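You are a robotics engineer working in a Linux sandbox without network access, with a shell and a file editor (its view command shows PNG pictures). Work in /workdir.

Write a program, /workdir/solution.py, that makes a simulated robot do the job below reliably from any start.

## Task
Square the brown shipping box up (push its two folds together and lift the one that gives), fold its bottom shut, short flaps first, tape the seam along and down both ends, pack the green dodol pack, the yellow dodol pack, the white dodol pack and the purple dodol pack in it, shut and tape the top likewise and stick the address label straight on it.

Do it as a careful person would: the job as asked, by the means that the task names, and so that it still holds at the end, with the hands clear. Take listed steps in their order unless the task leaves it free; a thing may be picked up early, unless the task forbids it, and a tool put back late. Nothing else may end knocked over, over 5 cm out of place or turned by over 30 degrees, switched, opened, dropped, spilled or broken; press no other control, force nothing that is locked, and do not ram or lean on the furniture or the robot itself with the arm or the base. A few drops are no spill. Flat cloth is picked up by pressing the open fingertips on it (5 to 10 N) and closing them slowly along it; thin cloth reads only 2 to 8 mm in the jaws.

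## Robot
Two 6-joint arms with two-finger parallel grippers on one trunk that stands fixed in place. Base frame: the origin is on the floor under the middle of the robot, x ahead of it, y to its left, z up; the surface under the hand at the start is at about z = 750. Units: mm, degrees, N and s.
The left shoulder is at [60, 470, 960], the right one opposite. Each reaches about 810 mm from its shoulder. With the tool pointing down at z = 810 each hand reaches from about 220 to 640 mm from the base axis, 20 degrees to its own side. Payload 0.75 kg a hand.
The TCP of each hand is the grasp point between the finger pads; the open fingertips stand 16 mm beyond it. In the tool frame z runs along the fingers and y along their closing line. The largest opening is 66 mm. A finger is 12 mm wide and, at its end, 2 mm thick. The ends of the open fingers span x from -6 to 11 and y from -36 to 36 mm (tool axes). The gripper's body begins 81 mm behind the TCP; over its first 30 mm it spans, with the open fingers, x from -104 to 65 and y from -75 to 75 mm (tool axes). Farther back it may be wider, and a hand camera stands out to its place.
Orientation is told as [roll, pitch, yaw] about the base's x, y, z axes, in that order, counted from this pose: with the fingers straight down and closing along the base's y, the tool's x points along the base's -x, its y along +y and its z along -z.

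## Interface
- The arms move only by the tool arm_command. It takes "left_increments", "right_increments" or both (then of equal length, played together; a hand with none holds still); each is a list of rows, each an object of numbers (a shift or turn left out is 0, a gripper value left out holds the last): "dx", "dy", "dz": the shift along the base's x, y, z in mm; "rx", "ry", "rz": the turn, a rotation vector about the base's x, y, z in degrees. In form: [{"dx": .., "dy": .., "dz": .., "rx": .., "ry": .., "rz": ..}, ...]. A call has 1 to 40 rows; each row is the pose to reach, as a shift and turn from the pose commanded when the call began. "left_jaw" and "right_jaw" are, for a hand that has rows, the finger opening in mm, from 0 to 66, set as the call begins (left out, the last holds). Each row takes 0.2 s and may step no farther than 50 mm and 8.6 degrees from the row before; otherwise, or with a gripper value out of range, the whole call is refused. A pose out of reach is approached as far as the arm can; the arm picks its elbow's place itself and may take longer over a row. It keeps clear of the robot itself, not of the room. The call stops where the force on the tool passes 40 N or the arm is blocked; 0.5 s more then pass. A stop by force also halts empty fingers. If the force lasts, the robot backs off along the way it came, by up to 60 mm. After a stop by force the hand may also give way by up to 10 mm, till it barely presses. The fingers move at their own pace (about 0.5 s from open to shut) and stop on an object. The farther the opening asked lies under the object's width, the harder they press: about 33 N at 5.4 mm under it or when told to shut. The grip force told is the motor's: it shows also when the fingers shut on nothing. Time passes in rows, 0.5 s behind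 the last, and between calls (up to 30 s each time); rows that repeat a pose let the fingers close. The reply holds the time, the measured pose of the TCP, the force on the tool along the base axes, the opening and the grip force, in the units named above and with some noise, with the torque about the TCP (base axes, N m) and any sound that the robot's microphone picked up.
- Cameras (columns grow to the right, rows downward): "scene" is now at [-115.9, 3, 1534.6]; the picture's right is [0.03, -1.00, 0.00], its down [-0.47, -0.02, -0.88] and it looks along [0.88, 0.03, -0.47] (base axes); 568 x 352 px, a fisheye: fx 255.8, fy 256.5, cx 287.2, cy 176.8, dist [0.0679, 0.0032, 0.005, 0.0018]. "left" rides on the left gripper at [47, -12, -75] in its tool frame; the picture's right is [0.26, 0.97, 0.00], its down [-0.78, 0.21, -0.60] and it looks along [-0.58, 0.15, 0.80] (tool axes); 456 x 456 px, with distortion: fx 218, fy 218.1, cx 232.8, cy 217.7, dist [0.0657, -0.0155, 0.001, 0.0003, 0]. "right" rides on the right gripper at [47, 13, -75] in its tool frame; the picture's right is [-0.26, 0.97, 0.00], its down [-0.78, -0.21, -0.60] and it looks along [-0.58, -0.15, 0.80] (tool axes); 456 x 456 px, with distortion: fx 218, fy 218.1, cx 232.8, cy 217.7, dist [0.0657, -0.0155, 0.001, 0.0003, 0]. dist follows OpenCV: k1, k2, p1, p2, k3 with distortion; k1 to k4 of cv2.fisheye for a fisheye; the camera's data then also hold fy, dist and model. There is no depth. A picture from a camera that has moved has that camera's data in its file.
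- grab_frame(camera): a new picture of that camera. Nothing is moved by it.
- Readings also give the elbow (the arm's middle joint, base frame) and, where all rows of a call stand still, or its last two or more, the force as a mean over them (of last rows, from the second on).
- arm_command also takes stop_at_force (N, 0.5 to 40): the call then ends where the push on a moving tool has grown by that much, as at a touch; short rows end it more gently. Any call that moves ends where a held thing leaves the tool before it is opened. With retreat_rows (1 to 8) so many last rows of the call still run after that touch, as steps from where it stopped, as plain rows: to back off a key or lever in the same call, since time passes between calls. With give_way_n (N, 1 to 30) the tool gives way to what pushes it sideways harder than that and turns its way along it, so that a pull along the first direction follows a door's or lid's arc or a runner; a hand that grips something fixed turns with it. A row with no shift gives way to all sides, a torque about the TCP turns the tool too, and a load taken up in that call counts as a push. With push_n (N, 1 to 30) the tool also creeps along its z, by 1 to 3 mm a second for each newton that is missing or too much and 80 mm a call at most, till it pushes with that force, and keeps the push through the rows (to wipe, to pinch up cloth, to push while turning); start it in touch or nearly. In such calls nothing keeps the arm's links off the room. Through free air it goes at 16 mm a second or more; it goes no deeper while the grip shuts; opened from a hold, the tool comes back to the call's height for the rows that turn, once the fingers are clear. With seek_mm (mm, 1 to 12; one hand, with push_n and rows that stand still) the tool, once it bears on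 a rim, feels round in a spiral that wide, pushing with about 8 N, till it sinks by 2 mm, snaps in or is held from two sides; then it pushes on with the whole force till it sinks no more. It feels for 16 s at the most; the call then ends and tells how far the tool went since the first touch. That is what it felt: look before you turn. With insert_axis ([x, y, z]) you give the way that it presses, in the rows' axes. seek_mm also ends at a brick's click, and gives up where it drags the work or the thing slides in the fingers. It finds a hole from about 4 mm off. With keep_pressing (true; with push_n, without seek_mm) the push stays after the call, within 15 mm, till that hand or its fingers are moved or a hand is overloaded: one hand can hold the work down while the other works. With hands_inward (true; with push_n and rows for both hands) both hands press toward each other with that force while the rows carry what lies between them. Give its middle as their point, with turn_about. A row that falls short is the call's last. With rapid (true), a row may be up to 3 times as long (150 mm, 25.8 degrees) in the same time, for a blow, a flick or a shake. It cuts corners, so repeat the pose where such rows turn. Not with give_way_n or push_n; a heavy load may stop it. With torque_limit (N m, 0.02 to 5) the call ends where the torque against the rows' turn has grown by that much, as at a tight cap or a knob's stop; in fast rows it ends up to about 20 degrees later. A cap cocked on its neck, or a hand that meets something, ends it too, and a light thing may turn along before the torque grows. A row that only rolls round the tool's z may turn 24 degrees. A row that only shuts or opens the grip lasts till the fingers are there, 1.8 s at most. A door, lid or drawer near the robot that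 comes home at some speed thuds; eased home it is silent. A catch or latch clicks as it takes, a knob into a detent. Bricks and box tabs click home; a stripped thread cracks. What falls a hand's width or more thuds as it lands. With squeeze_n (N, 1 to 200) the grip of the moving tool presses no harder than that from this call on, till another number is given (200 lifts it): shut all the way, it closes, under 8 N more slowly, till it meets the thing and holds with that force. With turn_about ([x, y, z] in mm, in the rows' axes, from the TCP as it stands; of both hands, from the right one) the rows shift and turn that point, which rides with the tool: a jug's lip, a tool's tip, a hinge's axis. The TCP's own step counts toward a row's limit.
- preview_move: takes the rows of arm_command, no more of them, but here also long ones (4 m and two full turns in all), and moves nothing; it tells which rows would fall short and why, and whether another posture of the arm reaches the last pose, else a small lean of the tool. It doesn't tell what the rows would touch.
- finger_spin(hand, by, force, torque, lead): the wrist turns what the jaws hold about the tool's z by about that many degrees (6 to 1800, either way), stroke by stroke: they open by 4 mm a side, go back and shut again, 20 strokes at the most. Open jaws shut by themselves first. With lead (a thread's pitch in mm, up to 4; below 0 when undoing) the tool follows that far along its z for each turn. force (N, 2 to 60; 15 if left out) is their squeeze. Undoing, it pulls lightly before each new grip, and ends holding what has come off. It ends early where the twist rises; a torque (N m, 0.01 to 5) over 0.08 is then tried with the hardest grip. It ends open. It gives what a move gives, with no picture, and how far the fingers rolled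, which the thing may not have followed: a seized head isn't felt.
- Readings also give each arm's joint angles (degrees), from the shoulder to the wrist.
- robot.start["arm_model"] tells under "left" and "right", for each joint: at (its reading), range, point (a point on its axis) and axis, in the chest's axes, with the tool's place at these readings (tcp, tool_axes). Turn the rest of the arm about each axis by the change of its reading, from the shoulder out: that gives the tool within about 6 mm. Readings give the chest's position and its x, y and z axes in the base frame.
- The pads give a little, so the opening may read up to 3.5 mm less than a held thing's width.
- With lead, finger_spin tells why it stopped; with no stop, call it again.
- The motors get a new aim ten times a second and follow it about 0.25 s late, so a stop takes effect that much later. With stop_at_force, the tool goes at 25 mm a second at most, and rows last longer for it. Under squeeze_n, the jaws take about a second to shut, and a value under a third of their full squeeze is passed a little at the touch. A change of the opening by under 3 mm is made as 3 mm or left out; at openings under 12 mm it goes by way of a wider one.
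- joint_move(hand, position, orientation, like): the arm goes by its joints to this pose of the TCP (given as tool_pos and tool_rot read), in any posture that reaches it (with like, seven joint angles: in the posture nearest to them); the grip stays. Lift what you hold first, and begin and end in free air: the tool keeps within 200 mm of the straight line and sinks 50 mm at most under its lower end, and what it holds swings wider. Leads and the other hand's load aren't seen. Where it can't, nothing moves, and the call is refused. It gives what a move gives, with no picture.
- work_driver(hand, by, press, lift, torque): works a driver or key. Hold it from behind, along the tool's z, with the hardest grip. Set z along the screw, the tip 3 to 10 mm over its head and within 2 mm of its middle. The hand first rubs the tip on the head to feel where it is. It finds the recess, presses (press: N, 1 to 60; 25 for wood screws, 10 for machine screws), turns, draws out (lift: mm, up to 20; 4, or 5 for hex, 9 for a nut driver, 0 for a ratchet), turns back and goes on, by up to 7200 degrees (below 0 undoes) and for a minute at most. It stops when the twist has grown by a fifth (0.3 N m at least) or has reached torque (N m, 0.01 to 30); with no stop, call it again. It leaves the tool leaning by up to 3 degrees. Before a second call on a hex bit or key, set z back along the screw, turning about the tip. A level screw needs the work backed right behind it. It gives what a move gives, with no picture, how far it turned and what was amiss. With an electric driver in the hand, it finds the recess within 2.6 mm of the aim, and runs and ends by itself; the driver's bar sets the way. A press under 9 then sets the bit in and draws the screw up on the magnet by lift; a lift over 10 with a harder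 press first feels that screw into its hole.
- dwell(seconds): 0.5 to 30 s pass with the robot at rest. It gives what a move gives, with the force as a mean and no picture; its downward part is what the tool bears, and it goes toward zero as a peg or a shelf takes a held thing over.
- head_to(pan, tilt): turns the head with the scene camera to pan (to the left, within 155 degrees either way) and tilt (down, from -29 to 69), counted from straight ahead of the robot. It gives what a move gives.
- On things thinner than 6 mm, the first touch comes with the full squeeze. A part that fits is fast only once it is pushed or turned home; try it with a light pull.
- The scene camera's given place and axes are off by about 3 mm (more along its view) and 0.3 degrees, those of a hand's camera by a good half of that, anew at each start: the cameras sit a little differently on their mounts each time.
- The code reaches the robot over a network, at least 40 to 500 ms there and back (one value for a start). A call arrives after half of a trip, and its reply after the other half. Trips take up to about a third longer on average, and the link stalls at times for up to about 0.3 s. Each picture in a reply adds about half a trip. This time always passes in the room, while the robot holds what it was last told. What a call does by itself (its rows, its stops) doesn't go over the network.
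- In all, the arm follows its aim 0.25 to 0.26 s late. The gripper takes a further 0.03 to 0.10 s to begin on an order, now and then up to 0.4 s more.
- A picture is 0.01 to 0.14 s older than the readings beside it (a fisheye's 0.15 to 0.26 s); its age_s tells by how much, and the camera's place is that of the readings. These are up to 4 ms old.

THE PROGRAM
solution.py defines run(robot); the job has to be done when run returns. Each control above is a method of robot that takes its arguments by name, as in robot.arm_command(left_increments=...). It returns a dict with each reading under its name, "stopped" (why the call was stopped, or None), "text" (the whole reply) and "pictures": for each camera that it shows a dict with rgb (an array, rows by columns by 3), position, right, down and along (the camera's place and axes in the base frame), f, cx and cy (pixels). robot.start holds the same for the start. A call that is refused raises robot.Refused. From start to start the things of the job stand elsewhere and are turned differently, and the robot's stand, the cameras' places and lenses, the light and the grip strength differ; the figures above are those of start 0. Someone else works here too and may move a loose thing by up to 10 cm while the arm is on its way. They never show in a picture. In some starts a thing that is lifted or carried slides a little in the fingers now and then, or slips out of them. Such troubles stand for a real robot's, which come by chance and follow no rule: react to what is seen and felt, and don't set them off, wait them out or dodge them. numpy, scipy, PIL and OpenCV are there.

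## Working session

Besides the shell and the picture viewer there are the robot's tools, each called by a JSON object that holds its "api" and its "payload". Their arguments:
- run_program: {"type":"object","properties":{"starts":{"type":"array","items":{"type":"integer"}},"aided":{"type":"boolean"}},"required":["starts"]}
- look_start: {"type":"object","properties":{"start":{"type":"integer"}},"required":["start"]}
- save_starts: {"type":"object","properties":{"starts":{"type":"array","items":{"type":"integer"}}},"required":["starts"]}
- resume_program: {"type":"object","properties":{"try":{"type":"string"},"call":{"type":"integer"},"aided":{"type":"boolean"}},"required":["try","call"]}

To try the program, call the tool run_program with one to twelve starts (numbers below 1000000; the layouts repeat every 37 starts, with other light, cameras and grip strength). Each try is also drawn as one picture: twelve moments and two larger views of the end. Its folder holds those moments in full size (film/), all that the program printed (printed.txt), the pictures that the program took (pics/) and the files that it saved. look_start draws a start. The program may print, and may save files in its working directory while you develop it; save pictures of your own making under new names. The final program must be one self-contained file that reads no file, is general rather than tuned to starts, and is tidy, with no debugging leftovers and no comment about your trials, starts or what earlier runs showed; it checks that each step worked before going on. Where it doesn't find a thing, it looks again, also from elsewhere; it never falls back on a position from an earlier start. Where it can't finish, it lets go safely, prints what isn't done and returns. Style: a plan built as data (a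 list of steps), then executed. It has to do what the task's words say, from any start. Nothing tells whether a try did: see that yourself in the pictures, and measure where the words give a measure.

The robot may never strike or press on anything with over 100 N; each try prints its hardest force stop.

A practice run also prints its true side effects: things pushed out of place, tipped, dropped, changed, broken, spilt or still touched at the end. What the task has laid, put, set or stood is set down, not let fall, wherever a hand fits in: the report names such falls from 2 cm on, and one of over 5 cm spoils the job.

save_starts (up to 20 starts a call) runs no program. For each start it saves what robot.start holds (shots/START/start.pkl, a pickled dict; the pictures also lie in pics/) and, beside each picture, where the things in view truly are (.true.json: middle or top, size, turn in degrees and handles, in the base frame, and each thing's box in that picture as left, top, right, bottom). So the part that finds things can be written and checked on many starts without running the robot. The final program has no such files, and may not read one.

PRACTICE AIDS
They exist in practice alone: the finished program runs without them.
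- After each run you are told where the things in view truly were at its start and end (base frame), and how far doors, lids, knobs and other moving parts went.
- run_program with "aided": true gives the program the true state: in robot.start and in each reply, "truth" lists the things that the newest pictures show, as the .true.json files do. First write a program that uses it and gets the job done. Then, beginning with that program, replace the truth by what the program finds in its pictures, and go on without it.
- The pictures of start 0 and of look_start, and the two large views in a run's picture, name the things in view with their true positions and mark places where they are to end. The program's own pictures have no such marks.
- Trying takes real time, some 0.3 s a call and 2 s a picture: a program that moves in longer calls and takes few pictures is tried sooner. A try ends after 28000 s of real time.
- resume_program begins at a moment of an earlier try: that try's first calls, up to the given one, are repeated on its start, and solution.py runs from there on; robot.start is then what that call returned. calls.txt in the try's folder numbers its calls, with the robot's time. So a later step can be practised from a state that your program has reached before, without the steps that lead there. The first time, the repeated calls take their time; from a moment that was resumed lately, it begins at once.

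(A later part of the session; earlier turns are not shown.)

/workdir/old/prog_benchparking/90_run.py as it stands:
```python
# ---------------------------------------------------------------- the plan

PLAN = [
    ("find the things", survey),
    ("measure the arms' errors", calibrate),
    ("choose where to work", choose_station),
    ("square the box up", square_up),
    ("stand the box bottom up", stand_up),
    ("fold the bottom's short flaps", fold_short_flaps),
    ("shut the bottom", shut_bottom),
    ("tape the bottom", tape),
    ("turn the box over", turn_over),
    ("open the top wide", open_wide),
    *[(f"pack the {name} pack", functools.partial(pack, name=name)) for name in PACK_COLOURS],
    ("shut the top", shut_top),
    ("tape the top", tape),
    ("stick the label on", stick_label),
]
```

```bash
cd /workdir; cat prog/60_paths.py
```

```text
# ---------------------------------------------------------------- the hands' paths
# Where there is a choice, a list of paths is given.

def sliding(place, goal, spots, force, leans=((0, 0), (20, -90), (20, 90), (30, -40), (30, 40))):
    """Two fingertips press on a thing at one of these spots and draw it over the bench."""
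    paths = []
    for spot, (tilt, bearing), side in itertools.product(spots, leans, (1, -1)):
        start = touching(tool_axes(lean(bearing, tilt), side * lean(bearing + 90, 90)), apply(place, spot), TIP)
        way = [blend(place, goal, t) @ inv(place) @ start for t in (0.1, 0.4, 0.7, 1)]
        push = 2 * unit(way[-1][:3, 3] - start[:3, 3] + 1e-6) - force * UP
        paths.append(dict(come=[raised(start, 45), raised(start, 6)], press=[(start, push * UP)],
                          draw=[(T, push) for T in way], leave=[way[-1], raised(way[-1], 45)]))
    return paths


def steering(place, goal, hand):
    """To turn the flat box, each hand presses on its own end of it."""
    s = SIDE[hand]
    return sliding(place, goal, [(-s * x, y, 11) for x, y in ((140, 0), (140, -70), (100, -30))], 9,
                   [(tilt, -s * bearing) for tilt, bearing in ((0, 90), (20, 90), (33, 60))])


def folds(angle, tip):
    """The left and the right fold of the lying box that is opened by `angle` and has its left fold tipped up."""
    half = (LENGTH * cos(tip) + WIDTH * cos(angle - tip)) / 2
    return vec(-half, 0, BOARD + LENGTH * sin(tip)), vec(half, 0, BOARD + WIDTH * sin(angle - tip))


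def loosening(box, hand, opening):
    """A fingertip pushes on each fold of the flat box, and the right fold, which gives, is lifted.

    Only a push at the height of the creases has leverage; `opening` sets that height for the finger off the bench.
    """
    s = SIDE[hand]

    def path(turn, side):
        def at(angle, force=0.0, off=0.0, down=0.0, lift=0.0):
            left, right = folds(angle, 0)
            inward = s * unit(right - left)
            fold = (left if s > 0 else right) - X * (left[0] + (LENGTH + WIDTH) / 2)
            if angle < 3 or s > 0:
                fold[2] = (opening + 4) * sin(32)
            R = tool_axes(lean(90 - 90 * s + turn, 32), -side * lean(90 - 90 * s + turn, 90))
            T = touching(R, fold - s * off * X + lift * UP, TIP - side * (opening / 2 + 2) * Y)
            return box.place @ T, box.place[:3, :3] @ (force * inward - (down + 2 * (force > 0 < s)) * UP)

        lift = [at(angle, np.interp(angle, (10, 35), (9, 4))) for angle in (6, 12, 20, 30, 40, 48)]
        return dict(come=[at(2, off=14, lift=50), at(2, off=14, lift=12)],
                    push=[at(2, off=12), at(2, off=10, down=2), at(2, down=2), at(2, 9, down=1)], lift=lift,
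                    lower=lift[::-1] + [at(2, 4), at(2), at(2, off=14, lift=5), at(2, off=14, lift=50)],
                    leave=[at(40, 2), at(30), at(24, off=12), at(24, off=25, lift=50)])

    return [path(turn, side) for turn in (0, -15, 15) for side in (1, -1)]


def squaring(box, shift, hand):
    """The hands push the two folds together and lift them, well past square, as the creases spring back.

    Meanwhile the box goes to the left by `shift`.
    """
    def path(turn, flatter, camera_in):
        def at(angle, tip, squeeze, share=1.0, lift=0.0):
            left, right = folds(angle, tip)
            slack = (unit(right - left) if squeeze >= 0 else X) * (min(angle / 23, 3) - squeeze)
            if hand == "left":
                tilt = np.interp(angle, (0, 70, 112, 140), (30, 45, 45, 38 + flatter))
                T = touching(tool_axes(lean(turn, tilt), -lean(turn, 90)), left + UP - slack, (3, -3, 12))
            else:
                tilt = np.interp(angle, (0, 70, 112, 140), (12, -3, -3, 20)) + flatter + 6 * (not camera_in)
                T = touching(tool_axes(lean(180, tilt), Y if camera_in else -Y), right + 2.5 * UP + slack,
                             (14.5 if camera_in else -9, 0, 5))
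            return box.place @ shifted(T, (-share * shift, 0, lift))

        start = box.square
        overbend = [at(angle, angle - 86, 8) for angle in np.linspace(112, 142, 5)]
        return dict(come=[at(start, 0, -12, 0, 60), at(start, 0, -12, 0, 15)],
                    grip=[at(start, 0, -12, 0), at(start, 0, 8, 0)],
                    lift=[at(start + t * (112 - start), 26 * t, 8, t) for t in np.linspace(0, 1, 13)[1:]],
                    overbend=overbend, ease=overbend[::-1] + [at(102, 13, 4), at(94, 4, 0)],
                    leave=[at(94, 2, -20), at(94, 2, -25, lift=60)])

    if hand == "left":
        return [path(turn, flatter, True) for turn in (0, -15, 15) for flatter in (0, 12)]
    return [path(0, flatter, camera_in) for camera_in in (True, False) for flatter in (0, 12)]


def standing_up(box, goal):
    """The upper bottom flap of the lying box is pinched, and the box swung up to stand on its top flaps."""
    half = HALF_HEIGHT[0] + FLAP
    hinge = pose(None, (WIDTH / 2 * cos(box.square), -HALF_HEIGHT[0], WIDTH / 2 * sin(box.square) + BOARD / 2))

    def carried(pitch, share, lift):
        height = half * sin(pitch) + (WIDTH / 2 + BOARD) * cos(pitch) + lift
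        return raised(blend(box.place, goal, share), height) @ pose(rot(X, -pitch)) @ hinge

    paths = []
    for bend, slant, side in itertools.product((0, 10), (24, 10, 35), (1, -1)):
        hold = pose(tool_axes(lean(90 + slant, 90), side * UP), (0, 22 - FLAP, 0))
        grasp = raised(box.place, box.frame[2, 3]) @ hinge @ pose(rot(X, -bend)) @ hold
        end = carried(90, 1, 0) @ hold
        paths.append(dict(come=[pitched(grasp, apply(grasp, TIP) - 55 * box.place[:3, 1], 10)], grasp=[grasp],
                          lift=[raised(grasp, 30)],
                          carry=[carried(90 * t, t, 30) @ hold for t in np.linspace(0, 1, 8)[1:]], put=[end],
                          leave=[raised(end, 55)]))
    return paths


def on_flap(wall, angle, radius, sideways=0.0):
    """In the lid's frame: a point on the outside of an upper flap, and the direction that pushes the flap shut."""
    out = OUTWARD[wall]
    hinge = out * (WIDTH, LENGTH)[wall % 2] / 2 + UP * (HALF_HEIGHT[wall] - HALF_HEIGHT[0] - BOARD)
    face = out * cos(angle) + UP * sin(angle)
    return hinge + radius * (UP * cos(angle) - out * sin(angle)) + BOARD * face + sideways * (X, Y)[wall % 2], -face


def turning(box, goal):
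    """A long flap of the standing box is pinched, and the box lifted a little and set down anew."""
    paths = []
    for wall, slant, side, half_turn in itertools.product((RIGHT, LEFT), (0, 20, -20), (1, -1), (0, 180)):
        point, inward = on_flap(wall, box.flaps[wall], FLAP - 16)
        down = cross(X, inward) * np.sign(cross(inward, X)[2])
        grasp = box.lid @ pose(tool_axes(down * cos(slant) + X * sin(slant), side * inward), point + inward * BOARD / 2)
        hold, end = inv(box.place) @ grasp, goal @ pose(rot(UP, half_turn))
        if abs(wrap(yaw_of(end) - yaw_of(box.place))) < 120:
            paths.append(dict(come=[raised(grasp, 60)], grasp=[grasp], lift=[raised(grasp, 20)],
                              carry=[raised(blend(box.place, end, t) @ hold, 20) for t in (0.25, 0.5, 0.75, 1)],
                              put=[end @ hold], leave=[raised(end @ hold, 55)]))
    return paths


def folding(box, wall, angle, radius, tilt, force=0.0, off=0.0, sideways=0.0, camera_out=True):
    """Fingertips side by side push on a flap, leaning toward the box's middle by `tilt`."""
    point, inward = on_flap(wall, angle, radius, sideways)
    R = tool_axes(-OUTWARD[wall] * sin(tilt) - UP * cos(tilt), cross(OUTWARD[wall], UP) * (1 if camera_out else -1))
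    return box.lid @ touching(R, point - inward * (off + 7.5 * abs(R[:, 0] @ inward)), TIP), box.lid[:3, :3] @ inward * force


OVERBENDING_OPENING = 50.0


def overbending(box, hand):
    """A short flap of the empty box is bent far in, so that it stays level afterwards.

    The hand fits between the long flaps best when it leans aside, and pushes with its lower fingertip.
    """
    wall = NEAR if hand == "left" else FAR

    def at(angle, force=0.0, off=0.0):
        tilt = np.interp(angle, (0, 70, 90, 130, 152), (50, 30, 25, 15, 10 if hand == "left" else 4))
        R = rot(X, 27) @ tool_axes(lean(0, SIDE[hand] * tilt), Y)
        point, inward = on_flap(wall, angle, 55, 15)
        T = touching(R, point - inward * (off + 7.5 * abs(R[:, 0] @ inward)), TIP - Y * OVERBENDING_OPENING / 2)
        return box.lid @ T, box.lid[:3, :3] @ inward * force

    start = min(box.flaps[wall], 0) - 5
    return [dict(come=[raised(at(start, off=25)[0], 50), at(start, off=25)],
                 fold=[at(a, a / 32) for a in np.linspace(start, 155, 12)],
                 leave=[at(130, off=3), at(110, off=6), at(85, off=10), raised(at(85, off=10)[0], 110)])]


def pressing(box, hand, point, tilt, turn=0.0, roll=0.0, finger=0, force=0.0, camera_out=True):
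    """Open fingertips press on the lid; `finger` is 1 to place the far one at the point, 0 for their middle."""
    s, side = SIDE[hand], 1 if camera_out else -1
    R = rot(UP, turn) @ rot(Y, roll) @ tool_axes(lean(-90 * s, tilt), side * s * X)
    return box.lid @ touching(R, point, TIP + side * vec(7.5, 34 * s * finger, 0)), -force * UP


def straddling(box, tilt=35, turn=62, roll=0, force=0.0, height=0.0):
    """The left hand with its far fingertip on the left flap; turned by 62 degrees it has one on each flap."""
    return pressing(box, "left", (-11, 31, height), tilt, turn, roll, 1, force)


def holding_seam(box):
    """The left hand holds both long flaps down, makes way for the gun, and then steadies the box behind it."""
    def behind(height, force=0.0):
        return pressing(box, "left", (45, 8, height), 50, 25, force=force)

    return dict(over=[straddling(box, height=50), straddling(box, height=10)],
                hold=[straddling(box, force=26 if box.stance == "upright" else 17)],
                leave=[straddling(box), straddling(box, height=15), pressing(box, "left", (10, 90, 40), 50, 30)],
                steady=[behind(25), behind(0), behind(0, 20)], free=[behind(0), behind(30), behind(70)])


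def shutting_long(box, hand):
    """A long flap is pushed shut. While the right hand holds its flap, the left one swings a finger over the seam."""
    wall = LEFT if hand == "left" else RIGHT
    start, packed = min(box.flaps[wall], 0), box.stance == "upright"

    def path(first_tilt, last_tilt, holding_tilt, camera_out):
        def at(angle, off=0.0):
            return folding(box, wall, angle, np.interp(angle, (35, 80), (66 if packed else 50, 55)),
                           np.interp(angle, (0, 90), (first_tilt, last_tilt)), max(angle, 0) * (off == 0) / 8.5,
                           off, np.interp(angle, (50, 90), (0 if packed else -45, -45)), camera_out)

        legs = dict(come=[raised(at(start, 25)[0], 60), at(start, 25)], fold=[at(a) for a in np.linspace(start, 90, 9)])
        if hand == "left":
            return dict(legs, swing=[straddling(box, *turned, 7) for turned in ((45, 0, 8), (40, 30, 10), (35, 60, 10))],
                        hold=holding_seam(box)["hold"])
        hold = pressing(box, hand, (-45, -38 if holding_tilt > 50 else -48, 0), holding_tilt, force=12, camera_out=camera_out)
        return dict(legs, hold=[hold], leave=[hold[0], backed(raised(hold[0], 6), 10), backed(raised(hold[0], 30), 70)])

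    options = [path(60, 45, 55, True), path(45, 45, 48, True)]
    return options + ([path(42, 38, 40, False)] if hand == "right" else [])


def shutting_short(box, hand):
    """The short flaps of the packed box: the right hand folds the far one, then holds both under its fingertips."""
    if hand == "left":
        def near(angle, force=0.0, off=0.0):
            return folding(box, NEAR, angle, 55, 48, force, off, 25, camera_out=False)

        start = min(box.flaps[NEAR], 0)
        return [dict(come=[raised(near(start, off=25)[0], 60), near(start, off=25)],
                     fold=[near(a, a / 15) for a in np.linspace(start, 100, 8)],
                     leave=[near(90, off=10), near(60, off=30), raised(near(0, off=25)[0], 60)])]

    def path(turn):
        def far(angle, radius=58, force=0.0, off=0.0):
            point, inward = on_flap(FAR, angle, radius, -50 + 33 * sin(turn))
            return (box.lid @ touching(tool_axes(-UP, lean(turn, 90)), point - inward * off, TIP + 33 * Y),
                    box.lid[:3, :3] @ inward * force)

        start = min(box.flaps[FAR], 0)
        return dict(come=[raised(far(start, off=17)[0], 60), far(start, off=17)],
                    fold=[far(a, force=a / 13) for a in np.linspace(start, 90, 8)], span=[far(90, 77, 10, -2.5)],
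                    press=[far(90, 77, 20, -11)], leave=[far(90, 77, off=7), far(90, 77, off=105)])

    return [path(turn) for turn in (0, 8, 15)]


def flaring(box, hand):
    """The long flaps are bent outward from within, to make room for the hand."""
    s = SIDE[hand]

    def path(turn):
        def at(across, height):
            R = rot(UP, turn) @ tool_axes(lean(-90 * s, 20), -s * X)
            return box.lid @ touching(R, (-45, s * (across - 20 * abs(sin(turn))), height), (0, 0, 16))

        return dict(come=[at(55, 115)], enter=[at(50, 95), at(50, 53)], bend=[at(80, 43), at(103, 29)],
                    leave=[at(70, 67), at(80, 120)])

    return [path(turn) for turn in (0, 10, -10, 20, -20)]


def flipping(box, landing, hand):
    """Two opposite corners are clasped between open fingers, and the box is rolled over about that diagonal."""
    s, corner = SIDE[hand], vec(LENGTH / 2 + BOARD, -WIDTH / 2 - BOARD, 0)
    diagonal, bearing = unit(corner), 45 - 90 * s

    def at(frame, pitch, off=0.0, force=0.0):
        inward = lean(bearing, 90)
        R = tool_axes(lean(bearing, 90 - pitch), cross(inward, UP))
        depth = WIDE_OPEN / 2 - off - 7.5 * abs(sin(pitch))
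        return frame @ touching(R, inward * depth - s * corner, TIP), frame[:3, :3] @ diagonal * s * force

    def aloft(roll, height, yaw=-50):
        return level(392, -50, height, yaw) @ pose(rot(diagonal, roll))

    start = raised(box.middle, -17)
    end = raised(Box("upright", landing).middle, 18) @ pose(rot(X, 180))
    return [dict(come=[at(raised(start, 70), pitch, 55), at(start, pitch, 55), at(start, pitch, 12)],
                 clasp=[at(start, pitch), at(start, pitch, force=9)], lift=[at(raised(start, 48), pitch, force=9)],
                 rise=[at(aloft(0, 960, -47), pitch, force=9), at(aloft(0, 1010), 0, force=9)],
                 roll=[at(aloft(roll, 1010), 0, force=9) for roll in range(15, 181, 15)],
                 lower=[at(raised(blend(aloft(180, end[2, 3]), end, 0.5), 100), -40, force=9),
                        at(raised(end, 20), -45, force=9)],
                 put=[at(raised(end, -4), -45, force=9)],
                 leave=[at(end, -45), at(end, -45, 50), at(raised(end, 120), -45, 60)]) for pitch in (45, 55, 30)]


# The gun's handle is gripped with the hand leaning toward the roll, so that the handle's end bears on the hand.
GUN_GRASP = pose(tool_axes(lean(0, 40), -Y), (-45, -18, 25))


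def taking_gun(place):
    return [dict(come=[raised(T, 75)], grasp=[T], lift=[raised(T, 25), raised(T, 75)])
            for askew in (0, 5, -5, 10, -10) for T in [place @ pose(rot(UP, askew) @ GUN_GRASP[:3, :3], GUN_GRASP[:3, 3])]]


def putting_gun(place, in_hand):
    return [dict(come=[raised(T, 75)], lower=[raised(T, 25)], put=[raised(T, -3)], leave=[raised(T, 75)])
            for turn in (0, 5, -5, 10, -10) for T in [slid(place, (0, 0, turn)) @ inv(in_hand)]]


def taping(box, gun):
    """The roller goes up the far wall, along the seam and down the near wall; `gun` is its pose in the hand.

    It rounds each edge without pushing, or the soft arm would hook it there.
    """
    def at(x, z, tilt, push=(0, 0), y=0):
        R = rot(Y, -tilt) @ np.column_stack([-UP, X, -Y])
        return box.lid @ touching(R, (x, y, z), ROLLER) @ inv(gun), box.lid[:3, :3] @ vec(push[0], 0, push[1])

    radius, low = 10.0, -44 if box.stance == "upright" else -50
    wall = LENGTH / 2 + BOARD + radius
    return dict(come=[at(150, 40, 0, y=-130), at(150, -20, 0), at(145, low, 0)],
                start=[at(wall + 6, low, 0), at(wall, low, 0)] + [at(wall, low, 0, (-5.5, 0))] * 2,
                up=[at(wall, -14, 0, (-5.5, 0)), at(wall, -10, 0, (-2, 0)), at(wall + 2, -6, 0), at(wall + 2, 8, 0),
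                    at(wall - 2, 20, 0), at(103, 20, 0)],
                begin=[at(103, radius, 0)] + [at(103, radius, 0, (0, -8))] * 2 + [at(35, radius, 10, (0, -8))],
                along=[at(-40, radius, 36, (0, -9)), at(-80, radius, 46, (0, -9))],
                over=[at(-113, radius, 54, (0, -9)), at(-121, 7, 56, (0, -5)), at(-wall - 3, -3, 62), at(-wall, -4, 70)],
                down=[at(-wall, z, 70, (force, 0)) for z, force in ((-4, 7), (-42, 7), (-42, 1), (-42, 7), (-42, 7))],
                cut=[at(-wall, -42, 55, (4, 0)), at(-wall - 2, -42, 40, (5, 0)), at(-wall - 2, -42, 40, (5, 0)),
                     at(-wall - 4, -42, 40), at(-150, -42, 40)],
                leave=[at(-160, 20, 20, y=-30), at(-160, 60, 20, y=-160)])


def bracing(hold, path):
    """A hand that presses on the box leans against the sideways pushes of another hand's path."""
    T, push = hold
    return {leg: [(T, push - 0.7 * pushing(place)[1] * (1, 1, 0)) for place in places] for leg, places in path.items()}


def pack_grasp(tilt, ahead):
    """The tool in the frame of a pack that it grips across its width."""
    return pose(tool_axes(lean(0, tilt), Y), (ahead, 0, 30))


def taking_pack(place, grasp):
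    return [dict(come=[backed(T, 70)], grasp=[T], lift=[raised(T, 12), backed(raised(T, 25), 40)])
            for half_turn in (0, 180) for T in [place @ pose(rot(UP, half_turn)) @ grasp]]


def putting_pack(place, grasp):
    return [dict(come=[backed(raised(T, 25), 40)], enter=[raised(T, 12)], put=[raised(T, -2)], leave=[backed(T, 70)])
            for half_turn in (0, 180) for T in [place @ pose(rot(UP, half_turn)) @ grasp]]


# Where the packs go in the box: along the seam, the layer, and how the hand leans and grips for that place.
SLOTS = dict(zip(PACK_COLOURS, ((58, 0, 25, -15), (-35, 0, 10, 15), (58, 1, 25, -15), (-35, 1, 10, 15))))


def slot_place(box, name):
    return box.middle @ pose(None, (SLOTS[name][0], 0, SLOTS[name][1] * PACK_SIZE[2] - HALF_HEIGHT[1] + 1.5))


def packing(box, name, grasp):
    """A held pack is lowered into its place between the flaps."""
    end = slot_place(box, name) @ grasp
    over = box.lid @ pose(tool_axes(lean(0, 25), Y), (-35, 0, 130))
    way = [blend(over, end, 0.5)] if SLOTS[name][0] > 0 else [raised(end, box.lid[2, 3] + 60 - end[2, 3])]
    return [dict(come=[over], enter=way + [backed(end, 12)], put=[raised(end, -2)],
                 leave=[backed(end, 12)] + way + [over])]


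LABEL_SPOT, LABEL_DABS = pose(None, (0, 36, 0)), (30, 12, -6, -22, -38, 40)
LABEL_DROOP = pose(None, (-33, 0, 0)) @ pose(rot(Y, 8)) @ pose(None, (33, 0, 0))


def label_grasp(slant, side):
    """The tool in the frame of the label that it pinches by its near end."""
    return touching(tool_axes(lean(slant, 90), side * UP), (-33, 0, 0), TIP)


def pitched(T, point, pitch):
    """A tool pose pointed down by `pitch` more, with its fingertips at `point`."""
    return touching(rot(cross(UP, T[:3, 2]), pitch) @ T[:3, :3], point, TIP)


def taking_label(feeder, grasp):
    """The label is pinched where it stands out from the feeder, and peeled off."""
    T = feeder @ LABEL_ON_FEEDER @ grasp
    tip, ahead = apply(T, TIP), T[:3, 2]
    return dict(come=[pitched(T, tip - 52 * ahead + 18 * UP, 20)], grasp=[pitched(T, tip, 20)],
                peel=[pitched(T, tip + 25 * UP, 10), pitched(T, tip - 22 * ahead + 90 * UP, 10)])


def laying_label(box, grasp):
    """The label is laid on the lid, its far end first."""
    T = box.lid @ LABEL_SPOT @ grasp
    tip, ahead = apply(T, TIP), T[:3, 2]

    def at(forward, height, pitch=27):
        return pitched(T, tip + forward * ahead + height * UP, pitch)

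    return dict(come=[at(15, 95, 30), at(15, 60, 30)], lay=[at(15, 44, 30), at(7, 28, 28), at(2, 14), at(0, 5)],
                ease=[at(0, 9)], leave=[at(-22, 9)], away=[at(-65, 45)])


def dabbing(label, spots):
    """Two fingertips press the label down at these places along it."""
    def path(R):
        def at(x, height, force=0.0):
            return label @ touching(R, (x, 0, height), TIP), -force * UP

        return dict(come=[at(spots[0], 60)], press=[at(spots[0], 10), at(spots[0], 0), at(spots[0], 0, 8)],
                    dab=[place for x in spots for place in (at(x, 10), at(x, 0), at(x, 0, 8), at(x, 0, 8), at(x, 10))],
                    leave=[at(spots[-1], 60)])

    return [path(tool_axes(lean(bearing, tilt), side * lean(bearing + 90, 90)))
            for tilt, bearing in ((0, 0), (20, 90), (20, -90), (35, 90), (35, -90)) for side in (1, -1)]
```

```bash
cd /workdir; cat prog/80_steps.py prog/90_run.py
```

```text
# ---------------------------------------------------------------- the steps

def take_pack(world, name, hand, grasp):
    world.rest(OTHER[hand])
    paths = world.reach(name, lambda _: taking_pack(world.places[name], grasp), {hand: PACK_OPENING})
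    world.play(paths, "come", "grasp", step=12)
    if not 43 < world.grip(hand, 0, squeeze=12) < 51:
        raise Failed(f"the {name} pack is not square between the fingers")
    world[hand].hold(name, inv(grasp))
    world.play(paths, "lift", step=12)


def release_pack(world, paths):
    (hand,) = paths
    if not 43 < world[hand].opening < 51:
        raise Failed(f"the {world[hand].holds} pack has slipped")
    world.play(paths, "come", "enter", step=15)
    world.play(paths, "put", step=5)
    world.grip(hand, 62)
    world[hand].hold(None)
    world.play(paths, "leave", step=20)


def put_pack(world, hand, place):
    name = world[hand].holds
    paths = {hand: world.approach(hand, putting_pack(place, inv(world[hand].in_hand)), but=name)[0]}
    world.places[name] = place
    release_pack(world, paths)
    world.find(name, world.look(hand))


def slide(world, name, paths_for, opening):
    """Slides a thing under the fingertips of the hands in `paths_for`."""
    world.rest(*(hand for hand in SIDE if hand not in paths_for))
    paths = world.reach(name, lambda hand: paths_for[hand](world.box.place if name == "box" else world.places[name]),
                        dict.fromkeys(paths_for, opening))
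    world.play(paths, "come")
    world.play(paths, "press", "draw", step=6, turn=2)
    world.play(paths, "leave", step=10)


def slide_pack(world, name, goal):
    paths_for = functools.partial(sliding, goal=goal, spots=[PACK_SIZE * UP], force=8)
    hand = world.handy(paths_for(world.places[name]), 15.0, name)
    slide(world, name, {hand: paths_for}, 15.0)
    world.places[name] = goal
    world.find(name, world.look(hand))


def slide_box(world, goal, paths_for):
    slide(world, "box", {hand: functools.partial(paths, goal=goal) for hand, paths in paths_for.items()}, WIDE_OPEN)
    world.box.place = goal
    world.rest(*SIDE)
    world.find_box()


def put_aside(world, names=PACK_COLOURS):
    """Takes packs from the bench to their waiting places."""
    grasps = [pack_grasp(tilt, ahead) for ahead in (0, -18, 18) for tilt in (10, 25, 40)]
    for _ in range(9):
        names = [name for name in names if world.places[name][2, 3] < DECK_Z - 1]
        if not names:
            return world.rest(*SIDE)
        move = plan_taking(world, names, grasps, lambda hand, grasp: putting_pack(waiting_place(world, hand), grasp))
        if move:
            take_pack(world, *move)
            put_pack(world, move[1], waiting_place(world, move[1]))
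        else:
            name = min(names, key=lambda name: world.places[name][0, 3])
            slide_pack(world, name, freer_place(world, name))
    raise Failed("the packs cannot be put aside")


def turn_box(world, goal):
    """Brings the open box to a place, unless it is there."""
    for _ in range(3):
        place = world.box.place
        if norm(place[:3, 3] - goal[:3, 3]) < 14 and abs(wrap(yaw_of(place) - yaw_of(goal), 180)) < 4:
            return
        paths = world.reach("box", lambda _: turning(world.box, goal), {"right": PINCH_OPENING})
        carry_box(world, paths, world.box.but(place=goal))
    raise Failed("the box does not stay where it is put")


def carry_box(world, paths, result):
    """Carries the box by one flap."""
    world.box_may_be = [world.box, result]
    world.play(paths, "come", "grasp", step=12)
    if not 0.5 < world.grip("right", 0) < 8:
        raise Failed("the flap is not between the fingers")
    world.play(paths, "lift", step=8)
    world.play(paths, "carry", step=15, turn=5)
    world.play(paths, "put", step=6)
    world.box = result
    world.grip("right", PINCH_OPENING)
    world.play(paths, "leave", step=15)
    world.find_box(world.look("scene"))


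def lay_out(world):
    """Slides the lying box to where it can be squared up; gives the shift that it needs meanwhile."""
    for _ in range(7):
        if (shift := squaring_shift(world, world.box, 0)) is not None:
            return shift
        goal = next_place(world)
        slide_box(world, goal, sliders(world, world.box.place, goal))
    raise Failed("the box does not stay where it is put")


def loosen(world):
    for openings in LOOSENING_OPENINGS:
        if world.box.square < LOOSE:
            lay_out(world)
            paths = world.reach("box", lambda hand: loosening(world.box, hand, openings[hand]), openings)
            world.box_may_be = [world.box.but(square=square) for square in (25, 42, 2)]
            world.play(paths, "come")
            world.play(paths, "push", step=4)
            world.play(paths, "lift", step=6)
            gave = norm(apply(world["left"].T, TIP) - apply(world["right"].T, TIP)) < LENGTH + WIDTH - 2
            world.wait(8 if gave else 1)
            world.play(paths, "leave" if gave else "lower", step=8)
            world.rest(*SIDE)
            world.find_box(like=world.box_may_be)
    if world.box.square < LOOSE:
        raise Failed("neither fold gives")


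def square_up(world):
    for seconds in (30, 60, 90):
        shift = lay_out(world)
        paths = world.reach("box", lambda hand: squaring(world.box, shift, hand), SQUARING_OPENINGS)
        place = world.box.place @ pose(None, -shift * X)
        world.box_may_be = [Box("lying", place, square) for square in (90, 72, 52, 28, 2)]
        world.play(paths, "come")
        world.play(paths, "grip", step=5)
        world.play(paths, "lift", step=10)
        world.play(paths, "overbend", step=8)
        world.wait(seconds)
        world.play(paths, "ease", step=10)
        world.play(paths, "leave", step=12)
        world.box = Box("lying", place)
        world.rest(*SIDE)
        if world.find_box(like=world.box_may_be).square > SQUARE:
            return
    raise Failed("the box does not stay square")


def stand_up(world):
    goal = crosswise(world.station)
    if world.box.stance == "lying":
        paths = world.reach("box", lambda _: standing_up(world.box, goal), {"right": PINCH_OPENING})
        carry_box(world, paths, Box("bottom up", goal, 180 - world.box.square))


def fold_short_flaps(world):
    turn_box(world, crosswise(world.station))
    paths = world.reach("box", lambda hand: overbending(world.box, hand), dict.fromkeys(SIDE, OVERBENDING_OPENING))
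    world.play(paths, "come")
    world.play(paths, "fold", step=8)
    world.expect(SIDE, 12, "the short flaps do not go down")
    world.wait(25)
    world.play(paths, "leave", step=12)
    world.box.flaps[[NEAR, FAR]] = 92
    world.find_box(world.look("scene"))


def straddle(world, paths):
    """With both long flaps down under the two hands, the left one takes them over."""
    left, right = ({hand: paths[hand]} for hand in SIDE)
    world.expect(SIDE, 16, "the long flaps do not go down")
    world.box.flaps[:] = 90
    world.play(right, "hold", step=5, turn=3)
    world.wait(15)
    world["left"].tip = vec(11, 34, 16)
    world.play(left, "swing", step=4, turn=3)
    world["left"].tip = vec(11, 0, 16)
    world.play(left, "hold", step=4, turn=3)
    world.play(right, "leave", step=12)


def shut_long_flaps(world):
    if world.box.flaps[[LEFT, RIGHT]].max() < 20:
        turn_box(world, world.station)
    paths = world.reach("box", lambda hand: shutting_long(world.box, hand), BOTH_OPEN)
    world.box_may_be = world.box.sprung((LEFT, RIGHT), (90, 55, 25, 0))
    world.play(paths, "come")
    world.play(paths, "fold", step=8)
    straddle(world, paths)


def shut_top(world):
    if world.box.flaps[[LEFT, RIGHT]].min() > 35:
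        return shut_long_flaps(world)
    short = world.reach("box", lambda hand: shutting_short(world.box, hand), SHORT_OPENINGS)
    left, right = ({hand: short[hand]} for hand in SIDE)
    world.play(short, "come")
    world.play(short, "fold", step=8)
    world.expect(SIDE, 16, "the short flaps do not go down")
    world.play(right, "span", "press", step=4)
    world.play(left, "leave", step=12)
    world.box.flaps[[NEAR, FAR]] = 90
    world.box_may_be = world.box.sprung((LEFT, RIGHT), (90, 55, 25, -10))
    paths = {}
    for hand in SIDE:
        paths.update(world.reach("box", lambda _: shutting_long(world.box, hand), {hand: WIDE_OPEN}))
        world.play({hand: paths[hand]}, "come")
        world.play({hand: paths[hand]}, "fold", step=8)
        if hand == "left":
            world.box.flaps[LEFT] = 90
            world.play(right, "leave", step=12)
    straddle(world, paths)


def take_gun(world):
    arm = world["right"]
    paths = world.reach("gun", lambda _: taking_gun(world.places["gun"]), {"right": GUN_OPENING})
    world.play(paths, "come", "grasp", step=10)
    if not 18 < world.grip("right", 0) < 26:
        raise Failed("the gun's handle is not between the fingers")
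    arm.hold("gun", inv(GUN_GRASP))
    world.play(paths, "lift", step=8)


def put_gun_back(world):
    arm = world["right"]
    paths = {"right": world.approach("right", putting_gun(world.places["gun"], arm.in_hand), but="gun")[0]}
    world.play(paths, "come", "lower", step=12)
    world.play(paths, "put", step=4)
    world.grip("right", GUN_OPENING)
    arm.hold(None)
    world.play(paths, "leave", step=12)
    world.find("gun", world.look("right"))


def tape(world):
    """Tapes the seam while the left hand holds the flaps down."""
    arm = world["right"]

    def look_again():
        views = [world.look("scene"), world.look("right")]
        world.find_in_hand("right", *views)
        arm.tip = apply(arm.in_hand, ROLLER)
        return {"left": holding_seam(world.box)}, {"right": taping(world.box, arm.in_hand)}

    take_gun(world)
    world.find_box(world.look("scene"))
    world.approach("right", [taping(world.box, arm.in_hand)])
    left, right = look_again()
    world.play(right, "come", step=20, turn=5)
    world.play(dict(right, left=bracing(left["left"]["hold"][-1], right["right"])), "start", "up", "begin", step=5, turn=3)
    world.play(left, "leave", step=12)
    world.play(right, "along", step=5, turn=3)
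    world.play(left, "steady", step=8)
    world.play(dict(right, left=bracing(left["left"]["steady"][-1], right["right"])), "over", "down", "cut", step=4, turn=3)
    world.play(right, "leave", step=15)
    world.play(left, "free", step=15)
    put_gun_back(world)


def check_tape(world):
    world.rest(*SIDE)
    view = world.look("scene")
    lid = world.find_box(view, like=world.box.sprung((LEFT, RIGHT), (90, 55))).lid
    if world.box.flaps.min() < 85 or not tape_shows(view, lid, np.outer(np.linspace(-103, 103, 12), X)):
        raise Failed("the seam is not taped all along")
    for wall, hand in ((NEAR, "left"), (FAR, "right")):
        leg = OUTWARD[wall] * (LENGTH / 2 + BOARD) - np.outer((14, 32, 52), UP)
        if wall == FAR or not tape_shows(view, lid, leg):
            if not tape_shows(world.look_at(hand, apply(lid, leg[1]), 180, lid[:3, :3] @ OUTWARD[wall]), lid, leg):
                raise Failed("the tape does not go down both ends")
    world.rest(*SIDE)


def turn_over(world):
    if world.box.stance == "upright":
        return
    goal = landing(world.station)
    world.box_may_be = [world.box, Box("upright", goal)]
    paths = world.reach("box", lambda hand: flipping(world.box, goal, hand), BOTH_OPEN)
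    world.play(paths, "come", step=20)
    world.play(paths, "clasp", step=4)
    world.play(paths, "lift", step=10)
    world.play(paths, "rise", step=15, turn=4)
    world.play(paths, "roll", turn=5)
    world.play(paths, "lower", step=15, turn=4)
    world.play(paths, "put", step=5)
    world.box = Box("upright", goal)
    world.play(paths, "leave", step=10)
    world.find_box(world.look("scene"))


def open_wide(world):
    turn_box(world, world.station)
    paths = world.reach("box", lambda hand: flaring(world.box, hand), BOTH_OPEN)
    world.play(paths, "come", "enter", step=15)
    world.play(paths, "bend", step=6)
    world.wait(8)
    world.play(paths, "leave", step=12)
    world.box.flaps = FLARED.copy()
    world.rest(*SIDE)
    world.find_box()


def pack(world, name):
    def plan():
        return plan_taking(world, [name], [pack_grasp(*SLOTS[name][2:])], lambda _, grasp: packing(world.box, name, grasp))

    if not plan():
        put_aside(world, [name])
    if not (move := plan()):
        raise Failed(f"no hand can bring the {name} pack into the box")
    hand = move[1]
    take_pack(world, *move)
    paths = world.reach("box", lambda _: packing(world.box, name, inv(world[hand].in_hand)), {hand: None})
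    del world.places[name]
    release_pack(world, paths)


def take_label(world):
    """Peels the label off the feeder, unless that is done."""
    world.rest(*SIDE)
    view = world.look("scene")
    world.find_box(view)
    world.find("feeder", view)
    if share_of(view, "white", apply(world.places["feeder"] @ LABEL_ON_FEEDER, LABEL_POINTS)) < 0.3:
        return
    for arm in world.arms.values():
        arm.hold(None)
    world.shapes["feeder"] = SHAPES["feeder"]
    for _ in range(4):
        if plan := plan_labelling(world, world.box, 0):
            break
        goal = labelling_place(world)
        slide_box(world, goal, sliders(world, world.box.place, goal))
    else:
        raise Failed("the box does not stay where it is put")
    hand, grasp = plan
    paths = world.reach("feeder", lambda _: [taking_label(world.places["feeder"], grasp)], {hand: LABEL_OPENING})
    world.play(paths, "come", "grasp", step=8)
    world.grip(hand, 0)
    world[hand].hold("label", inv(grasp) @ LABEL_DROOP)
    world.shapes["feeder"] = FEEDER
    world.play(paths, "peel", step=5, turn=3)


def lay_label(world):
    """The hand that holds the label lays it on the lid, and lets go while the other one presses it on."""
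    for hand in [hand for hand in SIDE if world[hand].holds == "label"]:
        arm, helper = world[hand], OTHER[hand]

        def paths(_):
            return [laying_label(world.box, LABEL_DROOP @ inv(arm.in_hand))]

        world.reach("box", paths, {hand: None})
        view = world.look_at(helper, apply(arm.T, TIP + 30 * UP), 230)
        world.find_in_hand(hand, world.look("scene"), view)
        world.find_box(world.look("scene"), view)
        laying = {hand: world.approach(hand, paths(hand))[0]}
        world.play(laying, "come", step=10)
        world.play(laying, "lay", step=4)
        arm.hold(None)
        dabs = dabbing(world.box.lid @ LABEL_SPOT, LABEL_DABS[:1])
        pressing = {helper: world.approach(helper, dabs, DAB_OPENING, also=arm.solids().grown(6))[0]}
        world.play(pressing, "come", "press", step=5)
        world.play(laying, "ease", jaws={hand: 12}, hold=3)
        world.play(laying, "leave", step=3)
        world.play(laying, "away", step=15)
        world.play(pressing, "leave", step=10)


def find_label(world):
    """Where the label lies on the lid, in the lid's frame."""
    world.rest(*SIDE)
    views = [world.look("scene")]
    lid = world.find_box(*views).lid
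    hand = min(SIDE, key=lambda hand: norm(world[hand].shoulder - lid[:3, 3]))
    views.append(world.look_at(hand, apply(lid, LABEL_SPOT[:3, 3]), 240))
    numbers, counts = fit_edges(views, lambda p: LABEL.at(lid @ slid(raised(LABEL_SPOT, 0.5), p)), np.zeros(3),
                                (15, 15, 10), world.things(), (16, 8, 4, 2))
    if counts[:, 1].sum() < max(10, 0.3 * counts[:, 0].sum()):
        raise Failed("the label is not on the lid")
    return slid(LABEL_SPOT, numbers)


def press_label(world):
    spot = find_label(world)
    hand = world.handy(dabbing(world.box.lid @ spot, LABEL_DABS), DAB_OPENING, "box")
    world.rest(OTHER[hand])
    paths = world.reach("box", lambda _: dabbing(world.box.lid @ spot, LABEL_DABS), {hand: DAB_OPENING})
    world.play(paths, "come", "dab", step=6)
    world.play(paths, "leave", step=15)
    askew = yaw_of(find_label(world))
    world.rest(*SIDE)
    if abs(askew) > 6:
        print(f"The label sticks {askew:.0f} degrees askew.")


def put_down(world, hand):
    """Empties a hand: what it still holds goes back; what it has lost is sought below it."""
    arm, name = world[hand], world[hand].holds
    if name == "label":
        return
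    if name in GRIP_WIDTHS and abs(arm.opening - GRIP_WIDTHS[name]) < 5:
        return put_gun_back(world) if name == "gun" else put_pack(world, hand, waiting_place(world, hand))
    if name in GRIP_WIDTHS:
        x, y = arm.held.at(arm.T).middles[0, :2]
        world.places[name] = level(x, y, DECK_Z if x < GROUNDS[DECK_Z][2] else BENCH_Z, 0)
    arm.hold(None)
    if arm.opening < WIDE_OPEN - 4:
        world.grip(hand, min(max(arm.opening + 15, PINCH_OPENING), WIDE_OPEN))


def let_go(world):
    """Frees the hands and takes them out of the way."""
    for hand in SIDE:
        world.swing(hand, world[hand].q)
    for hand in sorted(SIDE, key=lambda h: not world[h].holds):
        put_down(world, hand)
        world.rest(hand)


def take_stock(world):
    """After a mishap: looks where the things are and what has become of the box."""
    let_go(world)
    if world.station is not None:
        view = world.look("scene")
        world.find_box(view, like=[world.box] + world.box_may_be)
        for name in list(world.places):
            world.find(name, view)


# ---------------------------------------------------------------- the plan

# Each step is a task and its actions. A step that goes wrong is begun anew, from what the cameras then show.
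PLAN = [
    ("find the things", survey),
    ("measure the arms' errors", calibrate, choose_station),
    ("put the packs aside", put_aside),
    ("square the box up", loosen, square_up),
    ("stand the box bottom up", stand_up),
    ("fold the bottom's short flaps", fold_short_flaps),
    ("shut and tape the bottom", shut_long_flaps, tape, check_tape),
    ("turn the box over", turn_over),
    ("open the top wide", open_wide),
    *[(f"pack the {name} pack", functools.partial(pack, name=name)) for name in PACK_COLOURS],
    ("shut and tape the top", shut_top, tape, check_tape),
    ("lay the label on the lid", take_label, lay_label),
    ("press the label down", press_label),
]
ATTEMPTS = 5


def carry_out(world, task, actions):
    """Tries a step till it has worked; tells whether it has."""
    world.box_may_be = []
    for attempt in range(ATTEMPTS):
        try:
            if attempt:
                take_stock(world)
            for action in actions:
                action(world)
            return True
        except Failed as trouble:
            print(f"Trying to {task}: {trouble}.")
    return False


def run(robot):
    world = World(robot)
    for number, (task, *actions) in enumerate(PLAN):
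        if not carry_out(world, task, actions):
            with contextlib.suppress(Failed):
                let_go(world)
            print("Not done:", "; ".join(task for task, *_ in PLAN[number:]))
            return
    print("The box is packed, taped and labelled.")
```

```bash
cd /workdir; cat prog/70_room.py prog/96_devrun.py
```

```text
# ---------------------------------------------------------------- making room on the bench

# Places for the box at which both hands can do all their work.
STATIONS = [level(x, y, BENCH_Z, -26) for x, y in ((385, -40), (370, -45), (370, -60), (355, -65), (355, -90))]
FLARED = vec(-20, 0, -20, 0)
PACK_OPENING, PINCH_OPENING, GUN_OPENING, LABEL_OPENING, DAB_OPENING = 61.0, 40.0, 46.0, 24.0, 36.0
GRIP_WIDTHS = dict(dict.fromkeys(PACK_COLOURS, 47.5), gun=22.0)
SQUARING_OPENINGS, SHORT_OPENINGS = {"left": 0.0, "right": WIDE_OPEN}, {"left": 30.0, "right": WIDE_OPEN}
LOOSENING_OPENINGS = [{"left": 0.0, "right": opening} for opening in (13.0, 17.0, 10.0, 15.0)]
LOOSE, SQUARE = 12.0, 86.5
BOTH_OPEN = dict.fromkeys(SIDE, WIDE_OPEN)


def crosswise(station):
    """Where the box stands with a short flap toward each hand."""
    return level(station[0, 3] - 10, station[1, 3] - 30, BENCH_Z, -90)


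def landing(station):
    return level(station[0, 3], station[1, 3] - 45, BENCH_Z, -120)


def swept(points, places):
    """The points near the bench that something passes on its way through these places."""
    cloud = np.concatenate([apply(T, points) for T in along(places, 20, 8)])
    return np.unique(np.round(cloud[cloud[:, 2] < BENCH_Z + 110] / 6) * 6, axis=0)


def box_zone(box, *places):
    return swept(box.shape().points(20), places)


def station_zone(station):
    """What the box and the hands pass, near the bench, from the box's standing up till it is packed."""
    box = Box("bottom up", station)
    return np.concatenate([box_zone(box, crosswise(station), station),
                           box_zone(Box("upright", station), landing(station), station)]
                          + [swept(hand_points(WIDE_OPEN), whole(flipping(box, landing(station), hand)[0]))
                             for hand in SIDE])


def choose_station(world):
    """Picks the first station at which the box, the hands and the gun keep clear of the feeder and the gun's place."""
    gun = GUN.at(inv(GUN_GRASP)).points()
    for station in STATIONS:
        box = Box("upright", station, flaps=FLARED)
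        zone = np.concatenate([station_zone(station), swept(gun, whole(taping(box, inv(GUN_GRASP))))]
                              + [swept(hand_points(WIDE_OPEN), whole(shutting_long(box, hand)[0])) for hand in SIDE])
        if world.things("box", *PACK_COLOURS).clearance(zone) > 22:
            world.station = station
            return
    raise Failed("there is no room on the bench to stand the box up")


def squaring_shift(world, box, spare):
    """How far the lying box has to go left while it is squared up; None where the hands lack room or reach."""
    fixed = world.things("box")

    def possible(hand, paths_for, opening, obstacles=fixed):
        farther = box.but(place=shifted(box.place, spare * unit((box.place[:3, 3] - world[hand].shoulder) * (1, 1, 0))))
        return (any(world[hand].courses(whole(path), 4) for path in paths_for(farther))
                and world[hand].best_path(paths_for(box), hand_points(opening), obstacles, 5 + spare))

    if box.square < LOOSE and not all(possible(hand, lambda b: loosening(b, hand, opening), opening)
                                      for hand, opening in LOOSENING_OPENINGS[0].items()):
        return None
    for shift in range(0, 126, 25):
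        squared = Box("lying", box.place @ pose(None, -shift * X))
        if (fixed.clearance(box_zone(squared.but(square=50), box.place, squared.place)) > 5 + spare
                and all(possible(hand, lambda b: squaring(b, shift, hand), opening)
                        for hand, opening in SQUARING_OPENINGS.items())
                and world["right"].best_path(standing_up(squared, crosswise(world.station)),
                                             hand_points(PINCH_OPENING), world.bounds, 10 + spare)):
            return shift
    return None


def sliders(world, place, goal):
    """The paths of the hand, or for a turn of both hands, that can slide the box from place to goal; or None."""
    if abs(wrap(yaw_of(goal) - yaw_of(place))) > 1:
        choices = [{hand: functools.partial(steering, hand=hand) for hand in SIDE}]
    else:
        spots, force = [(x, 0, 11) for x in (-50, 50, -120, 120)], 11
        if world.box.stance != "lying":
            spots, force = [(x, 0, world.box.lid[2, 3] - BENCH_Z) for x in (0, -30)], 16
        choices = [{hand: functools.partial(sliding, spots=spots, force=force)} for hand in ("right", "left")]
    obstacles = world.things("box") + world.bounds
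    return next((choice for choice in choices if all(
        world[hand].best_path(paths(place, goal), hand_points(WIDE_OPEN), obstacles, 10)
        for hand, paths in choice.items())), None)


def next_place(world):
    """Where to slide the lying box next, on its way to a place at which it can be squared up."""
    here, fixed, outline = world.box.place, world.things("box"), world.box.shape().points(30)

    def room(*places):
        return fixed.clearance(np.concatenate([apply(place, outline) for place in places]))

    def fits(place, margin):
        points = apply(place, outline)
        return (place[0, 3] > world.near_edge + 95 and room(place) > margin
                and world.bare_round(points[points[:, 0] > world.near_edge + 10]).min() > 0)

    def passable(A, B):
        return room(*along([A, B], 25, 5)) > min(6, room(A) - 2) and sliders(world, A, B)

    def straightened(place):
        return level(*place[:3, 3], -90)

    goals = sorted((level(x, y, BENCH_Z, yaw_of(here)) for x in range(375, 481, 15) for y in range(-300, 41, 20)),
                   key=lambda goal: gap(here, goal)[0])
    # A slide is never exact, so a place with room and reach to spare is better.
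    for spare in (12, 6, 2):
        for goal in goals:
            if (fits(goal, 4 + spare) and squaring_shift(world, world.box.but(place=goal), spare) is not None
                    and passable(here, goal)):
                return goal
        if gap(here, straightened(here))[1] > 7:
            if passable(here, straightened(here)):
                return straightened(here)
            for goal in goals:
                farther = shifted(goal, vec(spare, -spare, 0))
                if (fits(goal, 4 + spare) and all(passable(T, straightened(T)) for T in (goal, farther))
                        and passable(here, goal)):
                    return goal
    raise Failed("the hands cannot get at the folds of the box")


def waiting_place(world, hand):
    """A free place on the robot's deck, where a pack can wait while the box needs the bench."""
    for y, x in itertools.product((80, 210), (60, -40)):
        place = level(x, y * SIDE[hand], DECK_Z, -90 * SIDE[hand])
        if world.things().clearance(SHAPES["white"].at(place).points()) > 20:
            return place
    raise Failed("there is no room to put a pack aside")


def plan_taking(world, names, grasps, goal_paths):
    """A pack, a hand and a grasp with which it can be taken and then brought along `goal_paths`; or None."""
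    for needed, hand, grasp, name in itertools.product((8, 4), SIDE, grasps, names):
        arm, obstacles = world[hand], world.things(name) + world.bounds
        if (arm.best_path(taking_pack(world.places[name], grasp), hand_points(PACK_OPENING), obstacles, needed)
                and any(arm.courses(whole(path), 6) for path in goal_paths(hand, grasp))):
            return name, hand, grasp
    return None


def freer_place(world, name):
    """A place nearby, with more room round it, to which a pack can be drawn."""
    place, others, points = world.places[name], world.things(name), SHAPES[name].points()
    goals = [shifted(place, 55 * lean(bearing, 90)) for bearing in (180, 155, 205, 130, 230)]
    goals = [goal for goal in goals if world.bare_round(apply(goal, points)).min() > 10]
    if not goals:
        raise Failed(f"no hand can take the {name} pack")
    return max(goals, key=lambda goal: others.clearance(apply(goal, points), 40))


def plan_labelling(world, box, spare):
    """The hand and the grasp with which the label can be taken and laid on this box; or None."""
    feeder, fixed, points = world.places["feeder"], world.things("box"), hand_points(LABEL_OPENING)
    for slant, hand, side in itertools.product((0, -20, 20, -35, 35), SIDE, (1, -1)):
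        arm, helper, grasp = world[hand], world[OTHER[hand]], label_grasp(slant, side)
        laying = laying_label(box, grasp)
        if (arm.best_path([taking_label(feeder, grasp)], points, box.solids() + world.bounds, 8 + spare)
                and arm.best_path([laying], points, fixed + world.bounds, 8 + spare)
                and helper.best_path(dabbing(box.lid @ LABEL_SPOT, LABEL_DABS[:1]), hand_points(DAB_OPENING),
                                     fixed + hand_solids(LABEL_OPENING).at(laying["ease"][0]), 12)):
            return hand, grasp
    return None


def labelling_place(world):
    """The nearest place for the shut box at which the label can be brought onto it."""
    here, fixed, outline = world.box.place, world.things("box"), world.box.shape().points(40)
    goals = [shifted(here, (x, y, 0)) for x in range(-40, 41, 20) for y in range(-200, 201, 20)]
    for goal in sorted(goals, key=lambda goal: gap(here, goal)[0]):
        way = np.concatenate([apply(place, outline) for place in along([blend(here, goal, 0.3), goal])])
        if (fixed.clearance(way) > 20 and world.bare_round(apply(goal, outline)).min() > 0
                and plan_labelling(world, world.box.but(place=goal), 10) and sliders(world, here, goal)):
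            return goal
    raise Failed("neither hand can bring the label onto the box")




def run(robot):
    world = World(Recorder(robot))
    if STATE:
        load_state(world, STATE)
        for arm in world.arms.values(): arm.read(world.reply)
    look = World.find_box
    def find_box(self, *a, **k):
        try: return look(self, *a, **k)
        finally:
            if VERBOSE: print("   ", len(RECORD) - 1, box_report(self))
    World.find_box = find_box
    find = World.find
    def find_thing(self, name, *a):
        find(self, name, *a); T = self.places[name]; P = true_place(name)
        if VERBOSE and self.station is not None and P is not None and (norm(T[:2, 3] - P[:2, 3]) > 7 or abs(wrap(yaw_of(T) - yaw_of(P), 180)) > 3): print("   ", len(RECORD) - 1, name, place_error(T, P, 180))
        return T
    World.find = find_thing
    slide_ = slide_box
    def slide_noted(w, goal, paths):
        if VERBOSE: print("    slide", list(paths), "to %.0f %.0f %.0f" % (*goal[:2, 3], yaw_of(goal)))
        slide_(w, goal, paths)
    globals()["slide_box"] = slide_noted
    in_hand = World.find_in_hand
    def find_in_hand(self, hand, *a):
        H = self[hand].in_hand; in_hand(self, hand, *a); D = self[hand].in_hand @ inv(H)
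        if VERBOSE: print("   ", len(RECORD) - 1, "in hand", self[hand].holds, rotvec(D[:3, :3]), D[:3, 3])
    World.find_in_hand = find_in_hand
    try:
        if "before" in globals(): before(world)
        for index, (task, *actions) in list(enumerate(PLAN))[FIRST:UPTO]:
            t = time.process_time(); world.box_may_be = []
            for attempt in range(TRIES):
                try:
                    if attempt: take_stock(world)
                    for action in actions: action(world)
                    break
                except Failed as e:
                    print("FAILED", len(RECORD) - 1, e, [f.name for f in traceback.extract_tb(e.__traceback__)[1:]], " ".join(s[7:] for s in world.sounds).replace("rip", "r")); save_state(world, 80 + index); world.sounds.clear()
                    for c in ("scene", "left", "right"): world.look(c)
                    print("   ", box_report(world))
            else: return
            if VERBOSE or attempt or world.sounds or index % 5 == 4: print(index, task, "call", len(RECORD) - 1, "t %.0f" % world.reply["time_s"], " ".join(s[7:] for s in world.sounds).replace("rip", "r"))
            world.sounds.clear(); save_state(world, index + 1)
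        if "after" in globals(): after(world)
    except Exception: traceback.print_exc(file=sys.stdout)
```

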